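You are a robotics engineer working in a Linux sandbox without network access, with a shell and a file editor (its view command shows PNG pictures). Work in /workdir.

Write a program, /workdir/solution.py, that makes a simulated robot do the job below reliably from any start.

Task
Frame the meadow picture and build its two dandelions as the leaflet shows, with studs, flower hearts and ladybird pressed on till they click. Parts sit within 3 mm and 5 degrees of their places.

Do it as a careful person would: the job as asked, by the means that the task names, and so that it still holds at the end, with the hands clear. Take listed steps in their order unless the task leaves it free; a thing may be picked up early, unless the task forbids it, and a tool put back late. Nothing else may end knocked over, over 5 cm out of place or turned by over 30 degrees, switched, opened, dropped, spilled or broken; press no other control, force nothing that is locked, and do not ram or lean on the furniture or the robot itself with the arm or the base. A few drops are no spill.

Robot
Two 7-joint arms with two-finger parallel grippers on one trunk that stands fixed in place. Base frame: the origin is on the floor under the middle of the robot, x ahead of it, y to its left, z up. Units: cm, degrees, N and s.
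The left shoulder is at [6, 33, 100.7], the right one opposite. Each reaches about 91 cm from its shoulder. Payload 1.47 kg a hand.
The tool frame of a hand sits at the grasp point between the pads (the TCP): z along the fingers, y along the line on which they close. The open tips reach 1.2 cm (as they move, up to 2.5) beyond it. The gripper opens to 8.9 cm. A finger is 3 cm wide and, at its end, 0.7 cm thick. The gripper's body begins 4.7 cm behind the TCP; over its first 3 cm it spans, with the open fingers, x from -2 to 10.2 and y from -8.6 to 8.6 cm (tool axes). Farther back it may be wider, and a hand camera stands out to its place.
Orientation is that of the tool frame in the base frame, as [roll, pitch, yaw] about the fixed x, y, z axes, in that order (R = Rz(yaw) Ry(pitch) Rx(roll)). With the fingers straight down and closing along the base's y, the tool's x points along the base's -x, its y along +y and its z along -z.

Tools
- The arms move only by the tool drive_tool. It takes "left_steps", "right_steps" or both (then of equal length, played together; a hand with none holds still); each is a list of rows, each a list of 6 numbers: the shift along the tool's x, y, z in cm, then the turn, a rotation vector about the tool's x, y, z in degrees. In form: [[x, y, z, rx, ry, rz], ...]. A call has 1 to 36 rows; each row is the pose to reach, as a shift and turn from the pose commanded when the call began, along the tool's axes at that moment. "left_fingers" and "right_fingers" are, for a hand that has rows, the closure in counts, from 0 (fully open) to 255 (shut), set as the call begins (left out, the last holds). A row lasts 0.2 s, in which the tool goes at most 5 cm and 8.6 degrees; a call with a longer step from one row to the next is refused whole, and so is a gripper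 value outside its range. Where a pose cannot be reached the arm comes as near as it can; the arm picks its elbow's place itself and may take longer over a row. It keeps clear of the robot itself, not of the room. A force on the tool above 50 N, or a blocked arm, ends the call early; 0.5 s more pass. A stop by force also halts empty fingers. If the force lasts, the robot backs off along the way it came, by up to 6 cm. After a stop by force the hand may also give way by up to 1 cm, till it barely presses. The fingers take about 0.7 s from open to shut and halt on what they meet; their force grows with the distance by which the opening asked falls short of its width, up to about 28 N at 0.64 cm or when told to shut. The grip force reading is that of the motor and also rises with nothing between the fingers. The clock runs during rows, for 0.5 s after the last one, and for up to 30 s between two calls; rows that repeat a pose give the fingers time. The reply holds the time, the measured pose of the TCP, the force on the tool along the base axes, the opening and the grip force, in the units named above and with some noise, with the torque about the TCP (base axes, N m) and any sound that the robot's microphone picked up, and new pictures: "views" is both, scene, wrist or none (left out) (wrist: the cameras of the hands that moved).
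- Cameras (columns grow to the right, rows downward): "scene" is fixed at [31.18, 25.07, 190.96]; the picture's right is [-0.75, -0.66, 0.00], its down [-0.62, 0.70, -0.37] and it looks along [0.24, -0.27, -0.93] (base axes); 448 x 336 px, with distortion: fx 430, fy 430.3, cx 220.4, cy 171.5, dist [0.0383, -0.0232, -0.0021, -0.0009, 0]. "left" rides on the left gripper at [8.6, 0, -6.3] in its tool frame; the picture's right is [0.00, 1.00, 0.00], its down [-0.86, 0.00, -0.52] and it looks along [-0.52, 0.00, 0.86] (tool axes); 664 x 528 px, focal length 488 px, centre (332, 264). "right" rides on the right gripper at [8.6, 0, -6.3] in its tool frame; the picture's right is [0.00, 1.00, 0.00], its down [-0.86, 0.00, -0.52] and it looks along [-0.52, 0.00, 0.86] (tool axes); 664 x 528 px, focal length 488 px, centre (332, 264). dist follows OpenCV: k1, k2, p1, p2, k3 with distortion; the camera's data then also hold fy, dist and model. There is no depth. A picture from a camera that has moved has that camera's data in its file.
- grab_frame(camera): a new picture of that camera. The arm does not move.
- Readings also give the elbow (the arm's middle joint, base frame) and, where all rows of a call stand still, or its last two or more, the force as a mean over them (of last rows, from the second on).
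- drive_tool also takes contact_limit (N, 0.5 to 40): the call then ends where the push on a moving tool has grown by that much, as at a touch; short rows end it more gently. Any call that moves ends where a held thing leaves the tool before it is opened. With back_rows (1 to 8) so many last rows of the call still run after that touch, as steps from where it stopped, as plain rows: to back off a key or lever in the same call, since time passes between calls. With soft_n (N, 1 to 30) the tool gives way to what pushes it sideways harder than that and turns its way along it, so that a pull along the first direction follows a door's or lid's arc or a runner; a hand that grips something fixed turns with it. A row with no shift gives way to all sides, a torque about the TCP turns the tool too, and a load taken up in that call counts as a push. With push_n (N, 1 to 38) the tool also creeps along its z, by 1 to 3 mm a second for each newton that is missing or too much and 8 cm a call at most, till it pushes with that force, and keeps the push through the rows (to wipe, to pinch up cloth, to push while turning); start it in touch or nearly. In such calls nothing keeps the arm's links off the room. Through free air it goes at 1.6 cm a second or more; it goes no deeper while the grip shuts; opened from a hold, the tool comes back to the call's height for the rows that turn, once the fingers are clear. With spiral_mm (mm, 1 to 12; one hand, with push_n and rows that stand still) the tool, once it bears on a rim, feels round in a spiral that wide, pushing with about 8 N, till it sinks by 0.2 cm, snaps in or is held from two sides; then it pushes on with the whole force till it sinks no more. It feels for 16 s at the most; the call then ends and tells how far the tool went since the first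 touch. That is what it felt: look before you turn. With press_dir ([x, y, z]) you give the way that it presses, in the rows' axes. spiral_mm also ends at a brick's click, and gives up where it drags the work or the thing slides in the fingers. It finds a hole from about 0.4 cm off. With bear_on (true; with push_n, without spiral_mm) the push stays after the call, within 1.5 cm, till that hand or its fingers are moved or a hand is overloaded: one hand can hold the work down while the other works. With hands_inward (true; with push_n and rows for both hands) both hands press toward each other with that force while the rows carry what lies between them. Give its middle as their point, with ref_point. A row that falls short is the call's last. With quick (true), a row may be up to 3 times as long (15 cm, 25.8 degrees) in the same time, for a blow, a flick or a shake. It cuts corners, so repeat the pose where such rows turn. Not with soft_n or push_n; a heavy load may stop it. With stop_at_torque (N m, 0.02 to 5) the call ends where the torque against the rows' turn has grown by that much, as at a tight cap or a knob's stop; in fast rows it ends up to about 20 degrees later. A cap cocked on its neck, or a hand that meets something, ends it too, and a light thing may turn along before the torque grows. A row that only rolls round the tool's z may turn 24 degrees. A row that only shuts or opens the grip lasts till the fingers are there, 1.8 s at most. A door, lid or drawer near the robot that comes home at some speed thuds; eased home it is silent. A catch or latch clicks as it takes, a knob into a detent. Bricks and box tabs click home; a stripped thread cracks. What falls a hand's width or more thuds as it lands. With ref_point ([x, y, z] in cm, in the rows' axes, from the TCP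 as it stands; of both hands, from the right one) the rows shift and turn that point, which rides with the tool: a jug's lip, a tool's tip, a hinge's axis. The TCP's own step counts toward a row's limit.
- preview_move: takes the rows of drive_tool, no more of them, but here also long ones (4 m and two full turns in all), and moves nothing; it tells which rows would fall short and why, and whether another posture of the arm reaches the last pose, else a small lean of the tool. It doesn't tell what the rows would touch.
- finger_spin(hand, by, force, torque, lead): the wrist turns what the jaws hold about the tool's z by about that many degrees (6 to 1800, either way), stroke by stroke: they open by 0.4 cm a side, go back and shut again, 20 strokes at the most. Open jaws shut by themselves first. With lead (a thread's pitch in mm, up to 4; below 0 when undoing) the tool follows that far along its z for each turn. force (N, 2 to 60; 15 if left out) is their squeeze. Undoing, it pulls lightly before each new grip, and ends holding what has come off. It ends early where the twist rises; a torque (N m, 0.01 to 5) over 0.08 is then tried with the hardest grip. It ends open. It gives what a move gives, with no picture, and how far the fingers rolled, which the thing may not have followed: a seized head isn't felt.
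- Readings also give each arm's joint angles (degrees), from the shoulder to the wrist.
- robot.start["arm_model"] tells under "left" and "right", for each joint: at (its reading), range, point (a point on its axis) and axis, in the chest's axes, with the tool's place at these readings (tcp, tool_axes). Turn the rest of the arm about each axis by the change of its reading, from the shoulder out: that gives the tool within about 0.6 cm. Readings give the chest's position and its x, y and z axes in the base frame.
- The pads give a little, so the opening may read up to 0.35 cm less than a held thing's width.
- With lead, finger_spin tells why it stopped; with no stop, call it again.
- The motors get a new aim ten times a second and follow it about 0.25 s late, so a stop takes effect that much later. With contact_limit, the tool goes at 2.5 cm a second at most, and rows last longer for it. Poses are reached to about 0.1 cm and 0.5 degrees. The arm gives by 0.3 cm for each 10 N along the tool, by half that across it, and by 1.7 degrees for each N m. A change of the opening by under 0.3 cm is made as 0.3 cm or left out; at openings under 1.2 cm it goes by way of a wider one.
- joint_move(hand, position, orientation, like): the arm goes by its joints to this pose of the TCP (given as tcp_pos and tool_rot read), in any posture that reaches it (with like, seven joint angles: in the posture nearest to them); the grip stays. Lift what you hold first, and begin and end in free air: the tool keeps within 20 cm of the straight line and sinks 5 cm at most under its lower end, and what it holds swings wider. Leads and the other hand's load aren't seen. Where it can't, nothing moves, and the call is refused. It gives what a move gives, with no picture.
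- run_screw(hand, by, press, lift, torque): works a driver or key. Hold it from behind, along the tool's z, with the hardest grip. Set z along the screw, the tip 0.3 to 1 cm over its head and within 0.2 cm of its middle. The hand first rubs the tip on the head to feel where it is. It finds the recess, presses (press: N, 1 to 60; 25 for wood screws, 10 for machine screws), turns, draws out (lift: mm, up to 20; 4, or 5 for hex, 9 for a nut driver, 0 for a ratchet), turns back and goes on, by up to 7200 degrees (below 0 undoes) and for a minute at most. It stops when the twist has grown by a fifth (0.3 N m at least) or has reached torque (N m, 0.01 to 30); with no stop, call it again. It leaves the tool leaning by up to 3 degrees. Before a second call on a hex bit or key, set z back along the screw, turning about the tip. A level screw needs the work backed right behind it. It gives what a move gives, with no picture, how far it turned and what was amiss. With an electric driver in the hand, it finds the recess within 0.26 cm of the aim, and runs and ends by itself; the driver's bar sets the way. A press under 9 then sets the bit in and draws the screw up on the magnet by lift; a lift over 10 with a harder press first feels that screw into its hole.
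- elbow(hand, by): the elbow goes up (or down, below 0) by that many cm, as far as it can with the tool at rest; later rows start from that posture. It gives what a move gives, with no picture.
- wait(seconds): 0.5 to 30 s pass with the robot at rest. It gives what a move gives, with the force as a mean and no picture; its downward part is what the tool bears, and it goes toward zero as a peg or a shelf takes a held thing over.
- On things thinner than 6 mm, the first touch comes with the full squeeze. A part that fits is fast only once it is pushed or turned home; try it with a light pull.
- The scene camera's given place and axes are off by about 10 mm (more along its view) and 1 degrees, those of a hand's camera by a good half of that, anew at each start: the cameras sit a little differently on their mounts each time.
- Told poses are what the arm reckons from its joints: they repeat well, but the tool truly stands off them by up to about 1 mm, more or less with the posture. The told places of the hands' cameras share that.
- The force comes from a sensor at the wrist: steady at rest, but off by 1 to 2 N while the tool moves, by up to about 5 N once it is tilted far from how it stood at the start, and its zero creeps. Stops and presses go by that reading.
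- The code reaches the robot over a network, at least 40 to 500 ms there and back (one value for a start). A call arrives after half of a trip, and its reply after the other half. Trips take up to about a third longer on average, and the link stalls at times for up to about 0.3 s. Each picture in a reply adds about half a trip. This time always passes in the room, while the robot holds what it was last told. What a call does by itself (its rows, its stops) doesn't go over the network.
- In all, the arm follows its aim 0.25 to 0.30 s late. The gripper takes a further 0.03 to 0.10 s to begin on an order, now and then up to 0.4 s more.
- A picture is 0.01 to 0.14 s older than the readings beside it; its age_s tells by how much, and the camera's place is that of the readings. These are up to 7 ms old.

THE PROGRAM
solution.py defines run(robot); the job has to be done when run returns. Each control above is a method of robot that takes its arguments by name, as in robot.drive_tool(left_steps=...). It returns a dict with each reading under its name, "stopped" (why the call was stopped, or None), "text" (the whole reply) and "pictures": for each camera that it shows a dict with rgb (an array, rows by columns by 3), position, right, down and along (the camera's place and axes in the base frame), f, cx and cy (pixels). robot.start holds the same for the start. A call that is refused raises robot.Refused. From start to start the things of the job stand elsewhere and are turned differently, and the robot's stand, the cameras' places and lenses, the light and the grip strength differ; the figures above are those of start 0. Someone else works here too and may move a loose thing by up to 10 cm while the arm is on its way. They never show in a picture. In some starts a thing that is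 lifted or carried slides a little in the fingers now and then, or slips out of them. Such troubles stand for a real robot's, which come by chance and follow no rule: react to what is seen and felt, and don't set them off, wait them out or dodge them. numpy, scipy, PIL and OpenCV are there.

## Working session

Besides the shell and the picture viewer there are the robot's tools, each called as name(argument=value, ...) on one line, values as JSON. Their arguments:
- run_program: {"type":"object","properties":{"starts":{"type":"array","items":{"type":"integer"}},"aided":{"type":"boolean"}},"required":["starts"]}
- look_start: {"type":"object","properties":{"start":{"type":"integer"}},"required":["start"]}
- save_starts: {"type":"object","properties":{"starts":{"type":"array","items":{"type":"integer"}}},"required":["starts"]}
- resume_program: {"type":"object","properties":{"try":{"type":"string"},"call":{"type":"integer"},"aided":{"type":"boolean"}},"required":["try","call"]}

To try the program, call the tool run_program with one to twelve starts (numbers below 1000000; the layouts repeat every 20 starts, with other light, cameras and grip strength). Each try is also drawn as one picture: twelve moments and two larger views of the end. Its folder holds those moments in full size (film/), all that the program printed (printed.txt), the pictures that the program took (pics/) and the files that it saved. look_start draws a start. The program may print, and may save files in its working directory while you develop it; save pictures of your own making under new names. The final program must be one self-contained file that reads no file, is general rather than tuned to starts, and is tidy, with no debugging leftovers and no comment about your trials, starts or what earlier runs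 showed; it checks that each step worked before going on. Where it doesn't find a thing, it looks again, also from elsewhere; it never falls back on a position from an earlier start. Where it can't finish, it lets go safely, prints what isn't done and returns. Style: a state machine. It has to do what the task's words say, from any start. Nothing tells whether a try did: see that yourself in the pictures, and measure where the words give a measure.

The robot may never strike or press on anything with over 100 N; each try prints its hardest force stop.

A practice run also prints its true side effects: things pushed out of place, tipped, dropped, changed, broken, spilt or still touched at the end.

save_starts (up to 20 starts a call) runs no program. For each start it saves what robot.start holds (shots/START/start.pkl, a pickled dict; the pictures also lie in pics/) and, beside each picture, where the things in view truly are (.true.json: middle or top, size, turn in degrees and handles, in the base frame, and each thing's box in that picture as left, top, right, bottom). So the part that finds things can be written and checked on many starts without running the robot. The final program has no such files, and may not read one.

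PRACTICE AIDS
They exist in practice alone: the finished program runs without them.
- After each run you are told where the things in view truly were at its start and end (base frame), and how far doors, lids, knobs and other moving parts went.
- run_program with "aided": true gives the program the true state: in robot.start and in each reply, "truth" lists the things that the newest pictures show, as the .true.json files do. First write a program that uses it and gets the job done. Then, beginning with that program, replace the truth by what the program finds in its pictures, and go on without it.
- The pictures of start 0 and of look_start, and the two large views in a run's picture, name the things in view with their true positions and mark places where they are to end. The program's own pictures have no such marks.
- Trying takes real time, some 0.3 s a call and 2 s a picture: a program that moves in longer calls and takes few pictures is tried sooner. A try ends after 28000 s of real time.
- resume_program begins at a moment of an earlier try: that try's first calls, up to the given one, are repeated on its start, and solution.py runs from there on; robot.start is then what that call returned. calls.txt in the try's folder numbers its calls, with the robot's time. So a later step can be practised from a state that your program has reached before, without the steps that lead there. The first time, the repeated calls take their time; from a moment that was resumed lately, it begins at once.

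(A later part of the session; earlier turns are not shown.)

View /workdir/v/s1.png

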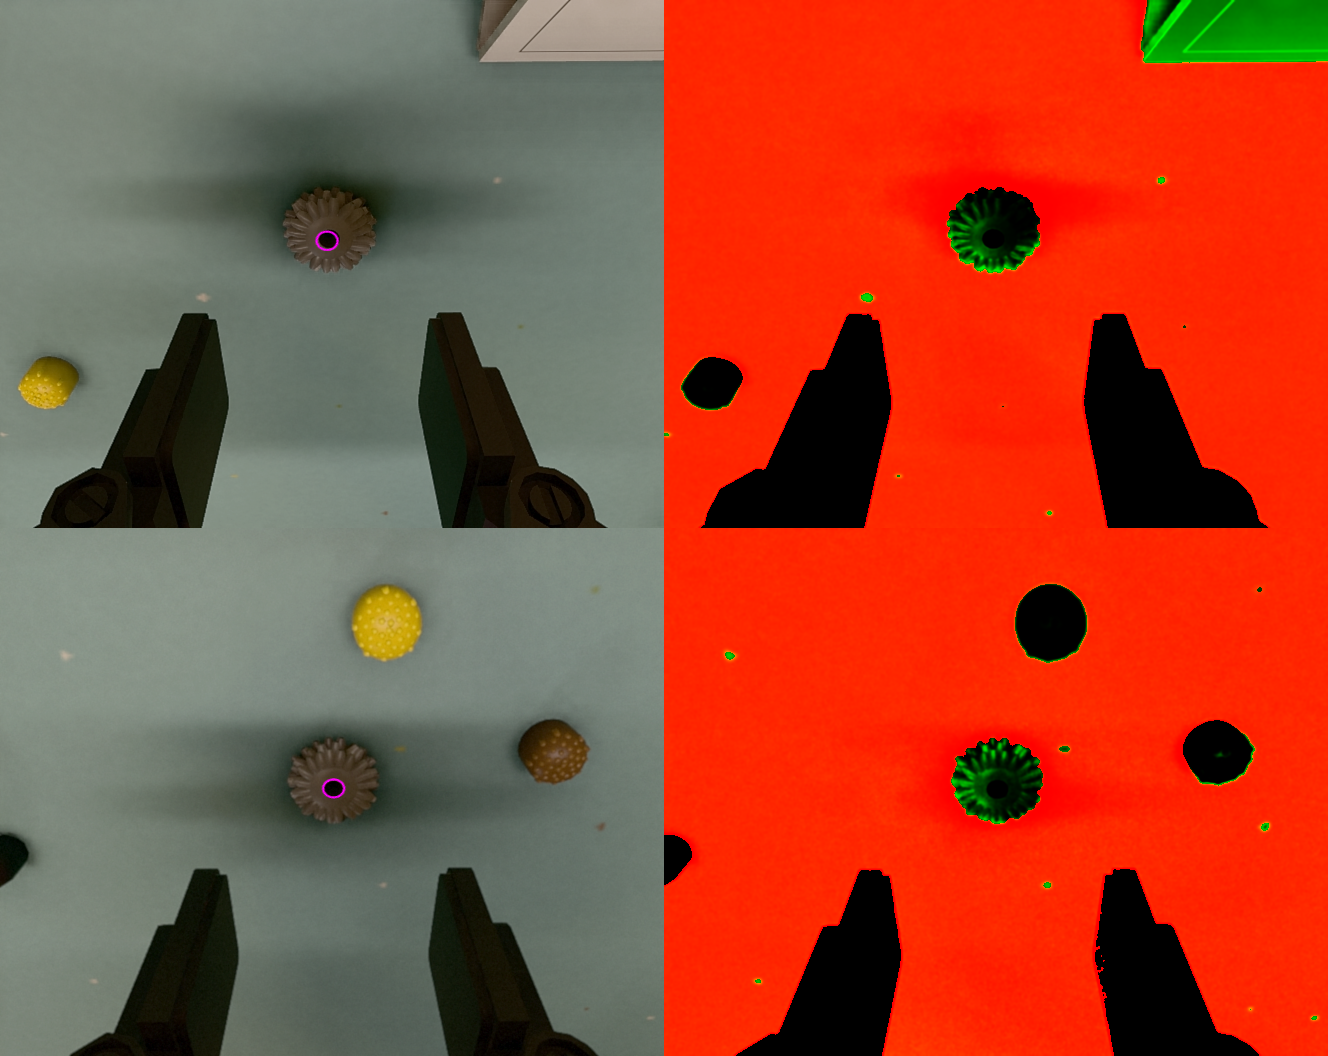

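```bash
cd /workdir && ls && wc -l src/*.py && cat dev/mk.sh dev/run_dev.py && cat src/a_geometry.py src/b_kit.py
```

```text
__pycache__
dev
pics
runs
shots
solution.py
src
src_old1
start0
v
  162 src/a_geometry.py
  126 src/b_kit.py
  347 src/c_view.py
  204 src/d_hand.py
  200 src/e_scene.py
  209 src/f_plan.py
  376 src/g_job.py
    4 src/h_dev.py
 1628 total
#!/bin/bash
cd /workdir
cat src/[a-y]_*.py > dev/lib.py
if [ -n "$1" ]; then cat dev/lib.py "$1" > solution.py; fi
python3 -m py_compile solution.py


import pickle,time,sys,traceback
T0=time.time(); REC=[]; N=[0]; JOB=[None]
def fmt(a):
    if isinstance(a,str) or a is None or isinstance(a,(bool,np.bool_)): return str(a)
    return str(np.round(np.asarray(a,float),2).tolist())
def log(*a): print('   ',*[fmt(x) for x in a])
def debug(view,items,cover=[]):
    im=(255*(view.rgb/255.)**.75).astype(np.uint8)
    for k,(shape,pose) in enumerate(items):
        p,n=view.contour(shape,pose,cover if k else [],900)
        for u in view.project(p)[::2]: cv2.circle(im,tuple(np.rint(u*16).astype(int)),6,(255,0,255),-1,cv2.LINE_AA,4)
    cv2.imwrite(f'dbg_{len(REC)-1:03d}.jpg',im[...,::-1])
class Spy:
    def __init__(s,r): s.r=r; s.start=r.start; s.Refused=r.Refused; s.t=0
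    def __getattr__(s,n):
        def f(**k):
            N[0]+=1; rep=getattr(s.r,n)(**k); s.t=rep.get('t',s.t)
            st=rep.get('stopped')
            if rep.get('truth') and rep.get('pictures'): TRUTH.append((len(REC),rep['truth']))
            extra=[x for x in rep if not x.startswith(('left_','right_','chest')) and x not in ('stopped','text','t','pictures','truth','stops so far','taken') and not x.startswith(('stopped','hardest')) and 'joints allow' not in x and x!='heard' or (x=='heard' and rep[x]!='snap')]
            if (st and 'as was asked' not in st) or extra: print('    #',N[0],n,str(st)[:160],[(x,rep[x]) for x in extra])
            return rep
        return f
_look=Hand.look
def look(s):
    v=_look(s); j=JOB[0]; sc=j.scene
    REC.append(dict(hand=s.name,mount=s.mount,err=s.camera_error,rgb=v.rgb,told=v.told,width=v.width,f=v.focal,state=j.now,board=sc and sc.board,mounted=sc and len(sc.mounted),colour=s.table_colour,grip=j.plan.grip if j.holding else None,kind=j.plan.part.kind.name if j.plan else None,loose=sc and [(p.kind.name,p.pose) for p in sc.loose]))
    return v
Hand.look=look
def save(job):
    sc=job.scene
    d=dict(hands=[(h.camera_error,h.table_colour,h.aim,h.mount,h.table) for h in job.hands],hand=job.hands.index(job.hand),board=sc.board,home=sc.home,ground=np.packbits(sc.ground),loose=[(p.kind.name,p.pose) for p in sc.loose],mounted=len(sc.mounted))
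    pickle.dump(d,open(f'ck_{N[0]}.pkl','wb'))
def restore(job,blob):
    d=pickle.loads(blob); K={k.name:k for k in KINDS}
    for h,(e,c,a,m,t) in zip(job.hands,d['hands']): h.camera_error,h.table_colour,h.aim,h.mount,h.table,h.doubt=e,c,a,m,t,0
    job.hand=job.hands[d['hand']]; sc=job.scene=Scene(d['home']); sc.board=d['board']; sc.ground=np.unpackbits(d['ground']).reshape(FINE.shape)>0
    sc.loose=[Part(K[n],p,None,Counter({K[n]:1})) for n,p in d['loose']]; sc.mounted=LEAFLET[:d['mounted']]
    job.find_board=lambda: State.CHOOSE
RESUME=None
TRUTH=[]
def things(t): return t['things'] if isinstance(t,dict) else t
def verdict(robot,job):
    T=things(robot.grab_frame(camera='scene')['truth'])
    try:
        job.hand.grip(FULL_OPENING); job.look_at(at(job.scene.board),42,300); T=T+things(TRUTH[-1][1])
    except Exception as e: print('verdict look',e)
    b=[t for t in T if t['name']=='meadow picture']
    if not b: print('VERDICT no board'); return
    B=flat((*b[0]['centre'][:2],74),b[0]['yaw']+90); bad=[]; o=[]
    for st in LEAFLET:
        want=apply(B@st.seat,Z*st.kind.height/2); t=min(T,key=lambda t:norm(t['centre']-want)); d=t['centre']-want
        if norm(d[:2])>.3 or abs(d[2])>.11 or abs(t['size'][0]-st.kind.length)>.15 and abs(t['size'][1]-st.kind.length)>.15: bad.append((str(st),t['name'],d.round(2).tolist()))
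        if st.kind is LADYBIRD: o=wrap(t['yaw']-b[0]['yaw'])
    print('VERDICT','OK' if not bad and abs(o)<5 else 'FAIL',bad[:4],'ladybird',o,'board',b[0]['centre'],b[0]['yaw'])
def run(robot):
    spy=Spy(robot)
    if RESUME:
        spy.start=dict(pickle.loads(RESUME[2]),**{k:v for k,v in robot.start.items() if k!='pictures'}); N[0]=RESUME[0]
    job=JOB[0]=Job(spy)
    if RESUME: restore(job,RESUME[1])
    else: pickle.dump({'arm_model':robot.start['arm_model'],'pictures':{n:{k:v for k,v in p.items() if k!='rgb'} for n,p in robot.start['pictures'].items()}},open('start.pkl','wb'))
    for st in State:
        name=st.name.lower()
        if hasattr(job,name):
            def wrapd(f=getattr(job,name),name=name):
                job.now=name; p=job.plan
                if name=='choose': save(job)
                if name=='pick': print(f"PICK {p.part.kind.name} {at(p.part.pose)[:2].round(1)} {p.hand.name} wind {p.hand.wind(p.pick):.0f} lean {norm(lean_of(p.pick@FINGERS_DOWN)):.0f} cost {p.cost:.1f} spot {None if p.spot is None else at(p.spot)[:2]} | call {N[0]} pic {len(REC)} t {spy.t:.0f} real {time.time()-T0:.0f}")
                elif name not in('choose','check','mount','press','relay'): print(name.upper(),f'| call {N[0]} pic {len(REC)} t {spy.t:.0f}',fmt(at(job.destination)-at(job.scene.board)) if name=='slide' else [k.name for k in job.scene.missing()] if name=='search' else '')
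                return f()
            setattr(job,name,wrapd)
    try: job.run()
    except Exception: traceback.print_exc(file=sys.stdout)
    if 'truth' in robot.start: verdict(robot,job)
    print('END calls',N[0],'pics',len(REC),'t',spy.t,'real',round(time.time()-T0))
    pickle.dump(dict(truth=TRUTH,views=REC,ground=job.scene and job.scene.ground),open('rec.pkl','wb'))
"""Frame the meadow picture and build its two dandelions (units: cm, degrees, N).

Each hand calibrates its camera on the picture board and maps the table. Then every
part is found, picked, measured in the fingers together with its peg, set on and checked.
"""
from collections import Counter
from dataclasses import dataclass, field
from enum import Enum, auto
from functools import cache, cached_property
from itertools import islice, product

import cv2
import numpy as np
from numpy.linalg import inv, norm
from scipy.ndimage import gaussian_filter1d
from scipy.spatial import ConvexHull
from scipy.spatial.transform import Rotation


# ---------------------------------------------------------------- geometry

X, Y, Z = np.eye(3)
FINGERS_DOWN = np.diag([-1.0, 1.0, -1.0, 1.0])


def frame(place=(0, 0, 0), turn=(0, 0, 0)):
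    """A pose from a place and a rotation vector."""
    pose = np.eye(4)
    pose[:3, :3] = Rotation.from_rotvec(turn, degrees=True).as_matrix()
    pose[:3, 3] = place
    return pose


def flat(place, yaw=0.0):
    return frame(place, Z * yaw)


def apply(pose, points):
    return np.asarray(points, float) @ pose[:3, :3].T + pose[:3, 3]


def at(pose):
    return pose[:3, 3]


def shifted(pose, by):
    return frame(by) @ pose


def placed(pose, place):
    return shifted(pose, np.asarray(place) - at(pose))


def turn_of(pose):
    return Rotation.from_matrix(pose[:3, :3]).as_rotvec(degrees=True)


def bearing(vector):
    return np.degrees(np.arctan2(vector[1], vector[0]))


def wrap(angle, period=360.0):
    return (angle + period / 2) % period - period / 2


def lean_of(pose):
    """The shortest turn that takes the vertical to the pose's z axis."""
    axis = np.cross(Z, pose[:3, 2])
    angle = np.degrees(np.arctan2(norm(axis), pose[2, 2]))
    return angle * (axis / norm(axis) if norm(axis) > 1e-9 else Y)


def yaw_of(pose):
    return bearing((frame(turn=-lean_of(pose)) @ pose)[:2, 0])


def tool_pose(place, yaw, lean=(0, 0, 0)):
    """Fingers down, the camera looking toward yaw; then the whole hand leant."""
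    return frame(place, lean) @ flat((0, 0, 0), yaw) @ FINGERS_DOWN


def circle(radius, z, middle=(0, 0), corners=32):
    angle = np.linspace(0, 2 * np.pi, corners + 1)
    return np.c_[middle[0] + radius * np.cos(angle), middle[1] + radius * np.sin(angle),
                 np.full(corners + 1, z)]


class Solid:
    """A convex body that knows its outline and what it hides."""

    def __init__(self, points):
        self.points = points = np.asarray(points, float)
        hull = ConvexHull(points)
        self.planes = np.unique(hull.equations.round(4), axis=0)
        self.middle = (points.min(0) + points.max(0)) / 2
        self.radius = norm(points - self.middle, axis=1).max()
        face, corner = np.divmod(np.arange(hull.simplices.size), 3)
        other = hull.neighbors[face, corner]
        bend = np.sum(hull.equations[face, :3] * hull.equations[other, :3], axis=1)
        keep = (face < other) & (bend < 1 - 1e-6)
        face, corner, other = face[keep], corner[keep], other[keep]
        self.ends = np.stack([points[hull.simplices[face, (corner + k) % 3]] for k in (1, 2)], 1)
        self.faces = np.stack([hull.equations[face], hull.equations[other]], 1)
        self.sharp = bend[keep] < 0.1

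    def edges(self, eye):
        front = self.faces @ np.r_[eye, 1] > 0
        return self.ends[(front[:, 0] != front[:, 1]) | (self.sharp & front[:, 0])]

    def hides(self, points, eye, grow):
        ray = eye - points
        ray /= norm(ray, axis=1)[:, None]
        near = norm(np.cross(self.middle - points, ray), axis=1) < self.radius + 2 * abs(grow)
        height = points[near] @ self.planes[:, :3].T + self.planes[:, 3] - grow
        rate = ray[near] @ self.planes[:, :3].T + 1e-12
        enters = np.where(rate < 0, -height / rate, -np.inf).max(1, initial=0.05)
        leaves = np.where(rate > 0, -height / rate, np.inf).min(1, initial=np.inf)
        near[near] = enters < leaves
        return near


def box(x, y, z):
    return Solid(list(product(x, y, z)))


def turned(profile, middle=(0, 0), corners=32):
    return Solid(np.vstack([circle(r, z, middle, corners)[:-1] for r, z in profile]))


def lattice(ranges, step):
    axes = [np.linspace(a, b, int(np.ceil(abs(b - a) / step)) + 1) for a, b in ranges]
    return np.array(list(product(*axes)))


@dataclass
class Shape:
    """Solids with a clean outline, marks drawn on top, and ragged solids that only hide."""
    solids: list = field(default_factory=list)
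    marks: list = field(default_factory=list)
    ragged: list = field(default_factory=list)

    def __add__(self, other):
        return Shape(self.solids + other.solids, self.marks + other.marks,
                     self.ragged + other.ragged)

    def moved(self, pose):
        return Shape([Solid(apply(pose, s.points)) for s in self.solids],
                     [apply(pose, mark) for mark in self.marks],
                     [Solid(apply(pose, s.points)) for s in self.ragged])

    @cached_property
    def points(self):
        return np.vstack([solid.points for solid in self.solids + self.ragged])

    def edges(self, eye):
        found = [solid.edges(eye) for solid in self.solids]
        found += [np.stack([m[:-1], m[1:]], 1) for m in self.marks if eye[2] > m[0, 2]]
        return np.vstack(found) if found else np.zeros((0, 2, 3))

    def cover(self, pose, grow=-0.01):
        return [(solid, pose, grow) for solid in self.solids + self.ragged]



# ---------------------------------------------------------------- the kit

SLAB_TOP, PANEL_TOP, LAYER, PEG_STUB, HOLE = 1.2, 1.7, 0.9, 0.85, 0.368
FRAME_TOP = SLAB_TOP + 2 * LAYER
CORNERS = [(-8.7, -11.7), (8.7, -11.7), (-8.7, 11.7), (8.7, 11.7)]
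LEFT_FLOWER, RIGHT_FLOWER, LADYBIRD_PEG = (2.2, 5.2), (3.0, -3.0), (-3.6, -7.0)


def peg(middle, foot, seat):
    top = seat + PEG_STUB
    return turned([(0.29, foot), (0.29, top - 0.13), (0.2, top)], middle, 16)


PEGS = Shape([peg(LADYBIRD_PEG, PANEL_TOP, PANEL_TOP)]
             + [peg(m, SLAB_TOP, FRAME_TOP) for m in CORNERS]
             + [peg(m, PANEL_TOP, PANEL_TOP + 3 * LAYER) for m in (LEFT_FLOWER, RIGHT_FLOWER)])
BOARD = Shape([box((-9.97, 9.97), (-12.97, 12.97), (0, SLAB_TOP)),
               box((-7.18, 7.18), (-10.18, 10.18), (SLAB_TOP, PANEL_TOP))] + PEGS.solids)


@dataclass(eq=False)
class Kind:
    """A kind of part. Its origin is the middle of its underside, its x along its length."""
    name: str
    shape: Shape
    skin: np.ndarray     # points on its upper side
    tint: tuple          # its colour against the table's, as View.tints gives it
    width: float
    height: float
    length: float
    period: float        # the turn after which it is alike again; 0 if it is round
    clicks: bool = False

    @property
    def is_rail(self):
        return self.length > self.width

    def likeness(self, tints):
        spread = (0.22, 0.27, 0.5) if self.is_rail else (0.08 + 0.15 * abs(self.tint[0]), 0.22, 0.4)
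        return np.exp(-0.5 * np.sum(((tints - self.tint) / spread) ** 2, axis=-1))

    def alike(self, pose):
        """The poses that the part can't be told from."""
        return [pose @ flat((0, 0, 0), turn) for turn in np.arange(0, 360, self.period or 15)]


def rail(name, length, tongue):
    hole, top = length / 2 - 1.3, 2 * LAYER
    body = hole - 1.32
    solids = [box((-body, body), (-1.29, 1.29), (0, top))]
    solids += [box((s * body, s * length / 2), (-1.29, 1.29), tongue) for s in (1, -1)]
    marks = [circle(HOLE, tongue[1], (s * hole, 0)) for s in (1, -1)]
    skin = lattice([(-hole + 1.5, hole - 1.5), (-0.7, 0.7), (top, top)], 1.4)
    return Kind(name, Shape(solids, marks), skin, (0.6, 0.6, -0.6), 2.6, top, length, 180)


def ring(name, width, tint):
    body = turned([(width / 2, 0), (width / 2, 0.55), (0.8, LAYER)])
    skin = np.vstack([circle(share * width, 0.75, corners=20) for share in (0.26, 0.36)])
    return Kind(name, Shape([], [circle(HOLE, LAYER)], [body]), skin, tint, width, LAYER, width, 0)


def cap(name, width, wall, height, tint, period=0):
    arc = np.radians(np.arange(0, 90, 14.5))
    dome = zip(width / 2 * np.cos(arc), wall + (height - wall) * np.sin(arc))
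    body = turned([(width / 2 - 0.08, 0), (width / 2, 0.08), *dome])
    skin = np.vstack([circle(share * width, wall, corners=20) for share in (0.15, 0.32)])
    return Kind(name, Shape([body]), skin, tint, width, height, width, period, clicks=True)


LONG_RAIL = rail("long rail", 26, (0, LAYER))
SHORT_RAIL = rail("short rail", 20, (LAYER, 2 * LAYER))
CALYX = ring("calyx", 5.5, (-0.11, 0.27, -0.25))
YELLOW_RING = ring("yellow wide ring", 4.7, (0.35, 0.19, 0.2))
WHITE_RING = ring("white wide ring", 4.7, (0.23, 0.98, 0.3))
ORANGE_RING = ring("orange small ring", 3.3, (0.57, 0.27, 0.0))
GREY_RING = ring("grey small ring", 3.3, (0.22, 0.98, 0.0))
STUD = cap("stud", 1.9, 0.92, 1.4, (0.5, 0.19, -0.15))
YELLOW_HEART = cap("yellow heart", 2.0, 1.03, 1.47, (0.35, 0.15, 0.2))
BROWN_HEART = cap("brown heart", 2.0, 1.03, 1.47, (0.55, 0.47, -0.72))
LADYBIRD = cap("ladybird", 2.2, 1.0, 1.57, (1.75, 0.58, -1.25), 360)


@dataclass(eq=False)
class Step:
    """A part's seat on the board, as the leaflet shows it."""
    kind: Kind
    seat: np.ndarray
    where: str

    def __str__(self):
        return f"{self.kind.name} ({self.where})"

    @property
    def depth(self):
        """How far the peg's tip stands above the seat."""
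        top = self.kind.length / 2 - 1.3 if self.kind.is_rail else 0
        hole = apply(self.seat, (top, 0, 0))
        peg = min(PEGS.solids, key=lambda solid: norm(solid.middle[:2] - hole[:2]))
        return peg.points[:, 2].max() - hole[2]

    @cached_property
    def shape(self):
        return self.kind.shape.moved(self.seat)


def flower_steps(layer, left, right):
    z = PANEL_TOP + layer * LAYER
    return [Step(left, flat((*LEFT_FLOWER, z)), "left flower"),
            Step(right, flat((*RIGHT_FLOWER, z)), "right flower")]


LEAFLET = ([Step(LONG_RAIL, flat((-8.7, 0, SLAB_TOP), 90), "near side"),
            Step(LONG_RAIL, flat((8.7, 0, SLAB_TOP), 90), "far side"),
            Step(SHORT_RAIL, flat((0, -11.7, SLAB_TOP)), "right side"),
            Step(SHORT_RAIL, flat((0, 11.7, SLAB_TOP)), "left side")]
           + [Step(STUD, flat((*corner, FRAME_TOP)), where + " corner") for corner, where
              in zip(CORNERS, ("near right", "far right", "near left", "far left"))]
           + flower_steps(0, CALYX, CALYX)
           + flower_steps(1, YELLOW_RING, WHITE_RING)
           + flower_steps(2, ORANGE_RING, GREY_RING)
           + flower_steps(3, YELLOW_HEART, BROWN_HEART)
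           + [Step(LADYBIRD, flat((*LADYBIRD_PEG, PANEL_TOP), -90), "meadow")])
KINDS = list(dict.fromkeys(step.kind for step in LEAFLET))
```

```bash
cd /workdir && cat src/c_view.py
```

```text
# ---------------------------------------------------------------- pictures

class View:
    """A hand camera's picture, with the poses of camera and tool."""

    def __init__(self, hand, picture):
        self.hand, self.width = hand, hand.width
        self.rgb = np.asarray(picture["rgb"], np.uint8)
        self.size = np.array(self.rgb.shape[1::-1])
        self.focal, self.centre = picture["f"], np.array([picture["cx"], picture["cy"]])
        self.tool = placed(camera_pose(picture) @ inv(hand.mount), at(hand.pose))
        self.told = self.tool @ hand.mount

    @property
    def pose(self):
        return self.told @ self.hand.camera_error

    def project(self, points):
        seen = apply(inv(self.pose), points)
        return seen[..., :2] / np.maximum(seen[..., 2:], 0.1) * self.focal + self.centre

    def inside(self, pixels, border=4):
        return ((pixels > border) & (pixels < self.size - 1 - border)).all(-1)

    @cached_property
    def smooth(self):
        return cv2.GaussianBlur(self.rgb.astype(np.float32), None, 1.0)

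    @cached_property
    def tints(self):
        """The colours against those of the table nearby."""
        logs = np.log(self.smooth + 8)
        base = np.log(self.hand.table_colour + 8)
        for _ in range(2):
            bare = is_bare(tint(logs - base))
            base = np.median(logs[bare], axis=0) if bare.any() else base
        sums = np.dstack([logs * bare[..., None], bare]).astype(np.float32)[::4, ::4]
        sums = cv2.GaussianBlur(sums, None, 12) + 0.02 * np.r_[base, 1] * (bare.mean() + 0.01)
        sums = cv2.resize(sums, tuple(self.size))
        return tint(logs - sums[..., :3] / sums[..., 3:])

    def share(self, test, points, cover):
        """The mean of a test of the tints at the shown ones of these points; NaN if few are."""
        pixels = self.project(points[self.shows(points, cover)])
        return test(sample(self.tints, pixels[None])).mean() if len(pixels) > 3 else np.nan

    def fingers(self):
        return finger_shape(self.width).cover(self.tool, 0.12 + self.hand.doubt)

    def shows(self, points, cover):
        """Which points are in the picture and behind neither the fingers nor the cover."""
        seen = self.inside(self.project(points))
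        for solid, pose, grow in self.fingers() + cover:
            back = inv(pose)
            seen[seen] = ~solid.hides(apply(back, points[seen]), apply(back, at(self.pose)), grow)
        return seen

    def contour(self, shape, pose, cover, count=500):
        """Points on the visible edges of a shape, and the edges' normals in the picture."""
        ends = apply(pose, shape.edges(apply(inv(pose), at(self.pose))))
        ends = ends[(apply(inv(self.pose), ends)[..., 2] > 1).any(1)]
        along = np.diff(self.project(ends), axis=1)[:, 0]
        length = np.clip(norm(along, axis=1), 1e-6, 1200)
        run = np.r_[0, np.cumsum(length)]
        spacing = np.clip(run[-1] / count, 1.5, 6)
        stops = np.arange(spacing / 2, run[-1], spacing)
        edge = np.searchsorted(run, stops) - 1
        share = ((stops - run[edge]) / length[edge])[:, None]
        points = ends[edge, 0] * (1 - share) + ends[edge, 1] * share
        step = ends[edge, 1] - ends[edge, 0]
        along = self.project(points + 1e-3 * step) - self.project(points)
        normals = along[:, ::-1] * (-1, 1) / (norm(along, axis=1)[:, None] + 1e-12)
        seen = self.shows(points, shape.cover(pose) + cover)
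        return points[seen], normals[seen]

    def flow(self, points, twists, origin):
        """How the points' pixels move for one unit of each twist (shift, turn) about origin."""
        spin = np.radians(twists[:, 3:])
        moves = twists[:, None, :3] + np.cross(spin[:, None], points - origin)
        return (self.project(points + 1e-3 * moves) - self.project(points)) * 1e3

    @cached_property
    def edge_fields(self):
        """Structure tensors of the colour gradient against the local brightness, by blur."""
        fields = {}
        for blur in (3, 1.5):
            image = cv2.GaussianBlur(self.rgb.astype(np.float32), None, blur)
            level = cv2.GaussianBlur(image, None, 4) + 14
            dv, du = [g * blur / level for g in np.gradient(image, axis=(0, 1))]
            fields[blur] = np.stack([du * du, du * dv, dv * dv], -1).sum(2)
        return fields

    def nearest_edges(self, pixels, normals, reach):
        """The offset along each normal to the likeliest edge, and whether there is one."""
        if not len(pixels):
            return np.zeros(0), np.zeros(0, bool)
        offsets = np.arange(-reach - 3, reach + 3.01, 0.5)
        line = pixels[:, None] + offsets[:, None] * normals[:, None]
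        aside = (normals[:, ::-1] * (1, -1))[:, None]
        profile = np.mean([sample(self.rgb, line + k * aside) for k in (-1.5, 0, 1.5)], axis=0)
        slope = 2 * gaussian_filter1d(profile, 1.8, axis=1, order=1)
        strength = norm(slope / (profile.mean(1, keepdims=True) + 14), axis=2)
        before, here, after = strength[:, 5:-7], strength[:, 6:-6], strength[:, 7:-5]
        peak = (here >= before) & (here > after) & (here > 0.025)
        best = (peak * np.sqrt(here) * np.exp(-(offsets[6:-6] / reach) ** 2)).argmax(1)
        before, here, after, peak = (a[np.arange(len(best)), best]
                                     for a in (before, here, after, peak))
        between = 0.25 * (before - after) / np.minimum(before - 2 * here + after, -1e-9)
        return np.where(peak, offsets[6:-6][best] + between, 0), peak


def sample(image, pixels):
    return cv2.remap(image.astype(np.float32), pixels.astype(np.float32), None, cv2.INTER_LINEAR,
                     borderMode=cv2.BORDER_REPLICATE)


def tint(logs):
    """Redness, blueness and lightness from the logarithm of a ratio of colours."""
    red, green, blue = np.moveaxis(logs, -1, 0)
    return np.stack([red - green, np.exp(blue - green), green], -1)


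def is_bare(tints):
    """Where the tints are those of the table, lit or in shadow."""
    red, blue, light = np.moveaxis(tints, -1, 0)
    dark = np.clip(-light, 0, 1)
    return ((red > -0.3) & (red < 0.1 + 0.08 * dark) & (light > -1.3)
            & (blue > 0.85 - 0.35 * dark) & (blue < 1.3))


def camera_pose(picture):
    axes = np.c_[picture["right"], picture["down"], picture["along"]]
    return frame(picture["position"], Rotation.from_matrix(axes).as_rotvec(degrees=True))


def freedoms(shifts=(), turns=()):
    """Twists, each as long as the doubt along it."""
    return np.array([np.r_[s, 0, 0, 0] for s in shifts] + [np.r_[0, 0, 0, t] for t in turns])


def twisted(pose, twist, origin):
    return frame(origin + twist[:3], twist[3:]) @ frame(-origin) @ pose


def search(view, shape, pose, free, cover):
    """Coarse fit: the pose within the freedoms whose contour lies best on the picture's edges."""
    points, normals = view.contour(shape, pose, cover)
    if len(points) < 8:
        return pose
    every = len(points) // 300 + 1
    points, (nu, nv) = points[::every], normals[::every].T
    pixels, flow = view.project(points), view.flow(points, free, at(pose))
    chance = np.random.default_rng(0)
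    parents = np.zeros((1, len(free)))
    for spread, blur, count in ((1.1, 3, 2500), (0.35, 3, 1200), (0.15, 1.5, 1200), (0.05, 1.5, 600)):
        trials = np.vstack([parents, parents[chance.integers(len(parents), size=count)]
                            + spread * chance.normal(size=(count, len(free)))])
        u, v = np.moveaxis(np.rint(pixels + np.tensordot(trials, flow, 1)).astype(int)
                           .clip(0, view.size - 1), -1, 0)
        uu, uv, vv = np.moveaxis(view.edge_fields[blur][v, u], -1, 0)
        across = np.maximum(uu * nu * nu + 2 * uv * nu * nv + vv * nv * nv, 0)
        strength = np.maximum(np.sqrt(across) - np.sqrt(np.maximum(uu + vv - across, 0)), 0)
        score = (strength / (strength + 0.08)).mean(1) - 0.004 * (trials ** 2).sum(1)
        parents = trials[np.argsort(-score)[:12]]
    return twisted(pose, parents[0] @ free, at(pose))


def edge_rows(view, shape, pose, cover, reach):
    """The contour's points, normals, offsets to the picture's edges and robust weights."""
    points, normals = view.contour(shape, pose, cover)
    offsets, found = view.nearest_edges(view.project(points), normals, reach)
    return points, normals, offsets, found / (1 + (2.5 * offsets / reach) ** 2) ** 2


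def refine(view, shape, pose, free, cover, reaches=(5, 3, 2, 2), expected=None):
    """Fine fit. Gives the pose and the share of its contour that lies on edges."""
    expected = pose if expected is None else expected
    origin = at(expected)
    change = pose @ inv(expected)
    amounts = np.r_[apply(change, origin) - origin, turn_of(change)] @ np.linalg.pinv(free)
    for reach in reaches:
        points, normals, offsets, weights = edge_rows(view, shape, pose, cover, reach)
        if len(points) < 8:
            return pose, 0.0
        rates = np.sum(view.flow(points, free, at(pose)) * normals, axis=2)
        weights = weights * 8 / np.sqrt(len(points)) / reach ** 2 * 4
        amounts += np.linalg.solve(rates * weights @ rates.T + np.eye(len(free)),
                                   rates @ (weights * offsets) - amounts)
        pose = twisted(expected, amounts @ free, origin)
    return pose, float(np.mean((weights > 0) & (np.abs(offsets) < 1.3)))


def fit(view, shape, pose, free, cover, reaches=(5, 3, 2, 2)):
    return refine(view, shape, search(view, shape, pose, free, cover), free, cover, reaches, pose)


def calibrate(hand, views, board, table_known):
    """Fits the hand camera's mounting and the board's pose to all views at once."""
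    ways = freedoms([X, Y, Z * (0.001 if table_known else 3)], [Z])
    doubt = np.array([0.6, 0.6, 1.3, 0.7, 0.7, 0.7])
    loose = freedoms([X * 0.9, Y * 0.9, Z * 0.9], [Z * 0.7])
    matches = [refine(v, BOARD, search(v, BOARD, board, loose, []), freedoms(np.eye(3), np.eye(3)),
                      [], (6, 4, 3, 2)) for v in views]
    good = [(v, inv(v.pose) @ pose) for v, (pose, support) in zip(views, matches) if support > 0.55]
    sights = []
    for view, seen in good:
        pose = view.pose @ seen
        points, normals, offsets, weights = edge_rows(view, BOARD, pose, [], 2)
        sights.append((view, apply(inv(pose), points), normals,
                       np.sum(view.project(points) * normals, axis=1) + offsets, weights))
    for _ in range(6):
        error = np.r_[at(hand.camera_error), turn_of(hand.camera_error)]
        stiffness = np.r_[1 / doubt ** 2, np.ones(4)]
        matrix, vector = np.diag(stiffness), -stiffness * np.r_[error, np.zeros(4)]
        for view, points, normals, lines, weights in sights:
            points = apply(board, points)
            axes = view.pose[:3, :3].T
            flow = np.vstack([-view.flow(points, freedoms(axes, axes), at(view.pose)),
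                              view.flow(points, ways, at(board))])
            rates = np.sum(flow * normals, axis=2)
            matrix += rates * weights @ rates.T
            vector += rates @ (weights * (lines - np.sum(view.project(points) * normals, axis=1)))
        step = np.linalg.solve(matrix, vector)
        hand.camera_error = hand.camera_error @ frame(step[:3], step[3:6])
        board = twisted(board, step[6:] @ ways, at(board))
    misses = [np.average(np.abs(lines - np.sum(view.project(apply(board, points)) * normals, 1)),
                         weights=weights) for view, points, normals, lines, weights in sights]
    log("cal", misses, at(board), yaw_of(board), at(hand.camera_error))
    if len(misses) < 3 or max(misses) > 1.2:
        raise Trouble("the pictures of the board don't agree")
    return board


def ladybird_facing(view, pose):
    """The ladybird's pose, turned so that head, seam and spots lie on the picture's black."""
    arc = np.radians(np.r_[0, 0, 0, np.arange(5, 80, 6)])[:, None]
    angle = np.radians(np.arange(360))
    x, y = 1.1 * np.cos(arc) * np.cos(angle), 1.1 * np.cos(arc) * np.sin(angle)
    z = np.broadcast_to(1 + 0.57 * np.sin(arc), x.shape).copy()
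    z[:3] = [[0.35], [0.55], [0.8]]
    spots = np.minimum(np.hypot(abs(x) - 0.36, abs(y) - 0.5), np.hypot(x, abs(y) - 0.97) + (z < 1.1))
    black = (spots < 0.17) | ((abs(y) < 0.045) & (z > 1)) | ((x > 1.0) & (z < 1))
    points = apply(pose, np.dstack([x, y, z]))
    normals = np.dstack([x, y, np.maximum(z - 1, 0) * (1.1 / 0.57) ** 2]) @ pose[:3, :3].T
    rays = at(view.pose) - points
    facing = np.sum(normals * rays, axis=2) / norm(normals, axis=2) / norm(rays, axis=2)
    seen = (facing > 0.3) & view.shows(points.reshape(-1, 3), []).reshape(x.shape)
    if seen.sum() < 100:
        return pose
    red = sample(view.rgb[..., 0], view.project(points))
    dark = np.clip(1 - red / (np.median(red[seen]) + 1), 0, 1)
    weights = seen * facing * np.cos(arc) * (dark - 0.35)
    turn = max(range(360), key=lambda k: np.sum(weights * np.roll(black, k, axis=1)))
    return pose @ flat((0, 0, 0), turn)


# ---------------------------------------------------------------- maps

class Grid:
    """The table's plane as an array: rows along x, columns along y."""
    CORNER, SPAN = np.array([14.0, -85.0]), (100, 160)

    def __init__(self, per_cm):
        self.per_cm = per_cm
        self.shape = tuple(int(s * per_cm) for s in self.SPAN)
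        self.xy = self.place(np.moveaxis(np.indices(self.shape), 0, -1))

    def place(self, cells):
        return self.CORNER + np.asarray(cells) / self.per_cm

    def cells(self, points):
        cells = np.rint((np.asarray(points)[..., :2] - self.CORNER) * self.per_cm).astype(int)
        return cells.clip(0, np.array(self.shape) - 1)

    def read(self, array, points):
        cells = self.cells(points)
        return array[cells[..., 0], cells[..., 1]]

    def stamp(self, points, margin=0.0):
        """The cells under the points' convex hull, or within the margin of it."""
        mask = np.zeros(self.shape, np.uint8)
        outline = cv2.convexHull(np.ascontiguousarray(self.cells(points)[:, ::-1], np.int32))
        cv2.polylines(mask, [outline], True, 1, max(1, round(2 * margin * self.per_cm)))
        return cv2.fillConvexPoly(mask, outline, 1) > 0

    def disc(self, radius, size=0):
        reach = int(np.ceil(max(radius, size) * self.per_cm))
        return np.hypot(*np.indices((2 * reach + 1,) * 2) - reach) <= radius * self.per_cm + 0.1

    def oblong(self, half, yaw, size):
        reach = int(size * self.per_cm)
        x, y = (np.indices((2 * reach + 1,) * 2) - reach) / self.per_cm
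        c, s = np.cos(np.radians(yaw)), np.sin(np.radians(yaw))
        return (np.abs(x * c + y * s) <= half[0]) & (np.abs(y * c - x * s) <= half[1])

    def morph(self, array, operation, radius):
        return cv2.morphologyEx(array.astype(np.float32), operation,
                                self.disc(radius).astype(np.uint8)).astype(array.dtype)

    def from_above(self, view, z, cover=()):
        """The pixel of each cell on the level z, and whether the view shows it."""
        pixels = view.project(np.dstack([self.xy, np.full(self.shape, z)]))
        clear = np.ones(view.rgb.shape[:2], np.uint8)
        for things, margin in ((view.fingers(), 4 + 50 * view.hand.doubt), (cover, 2)):
            for solid, pose, _ in things:
                outline = view.project(apply(pose, solid.points)).clip(-5000, 5000)
                cv2.fillConvexPoly(clear, cv2.convexHull(outline.astype(np.int32)), 0)
            clear = cv2.erode(clear, np.ones((3, 3)), iterations=int(margin))
        return pixels, view.inside(pixels, 2) & (sample(clear, pixels) > 0.5)


COARSE, FINE = Grid(2), Grid(4)


def mean_under(values, seen, kernel, least):
    """The mean of the seen values under a kernel, NaN where too little of it is seen."""
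    kernel = kernel.astype(np.float32) / kernel.sum()
    total, share = np.moveaxis(cv2.filter2D(np.dstack([values * seen, seen]).astype(np.float32), -1,
                                            kernel, borderType=cv2.BORDER_CONSTANT), -1, 0)
    return np.where(share > least, total / np.maximum(share, least), np.nan)


def find_board(view, levels):
    """The bare board's pose by its warm-coloured border, checked on its edges; or None."""
    best = (0.2, None)
    for z in levels:
        pixels, seen = COARSE.from_above(view, z + PANEL_TOP)
        if seen.sum() < 1000:
            continue
        colours = sample(view.smooth, pixels)
        warmth = (colours[..., 0] - colours[..., 2]) / np.median(colours[seen][:, 1])
        for yaw in range(-30, 31, 5):
            outer, edge, window, core = (COARSE.oblong((10 + d, 13 + d), yaw, 19)
                                         for d in (1.6, 0, -2.7, -4.3))
            score = np.nan_to_num(mean_under(warmth, seen, edge & ~window, 0.7) - np.maximum(
                mean_under(warmth, seen, outer & ~edge, 0.5),
                mean_under(warmth, seen, window & ~core, 0.7)))
            cell = np.unravel_index(score.argmax(), score.shape)
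            if score[cell] > best[0]:
                best = (score[cell], flat(np.r_[COARSE.place(cell), z], yaw))
    if best[1] is None:
        return None
    free = freedoms([X * 0.6, Y * 0.6, (at(best[1]) - at(view.pose)) * 0.05], [Z * 2.5])
    pose = fit(view, BOARD, best[1], free, [])[0]
    pose, support = refine(view, BOARD, pose, np.vstack([free, freedoms(turns=[X, Y])]), [])
    return flat(at(pose), yaw_of(pose)) if support > 0.6 else None
```

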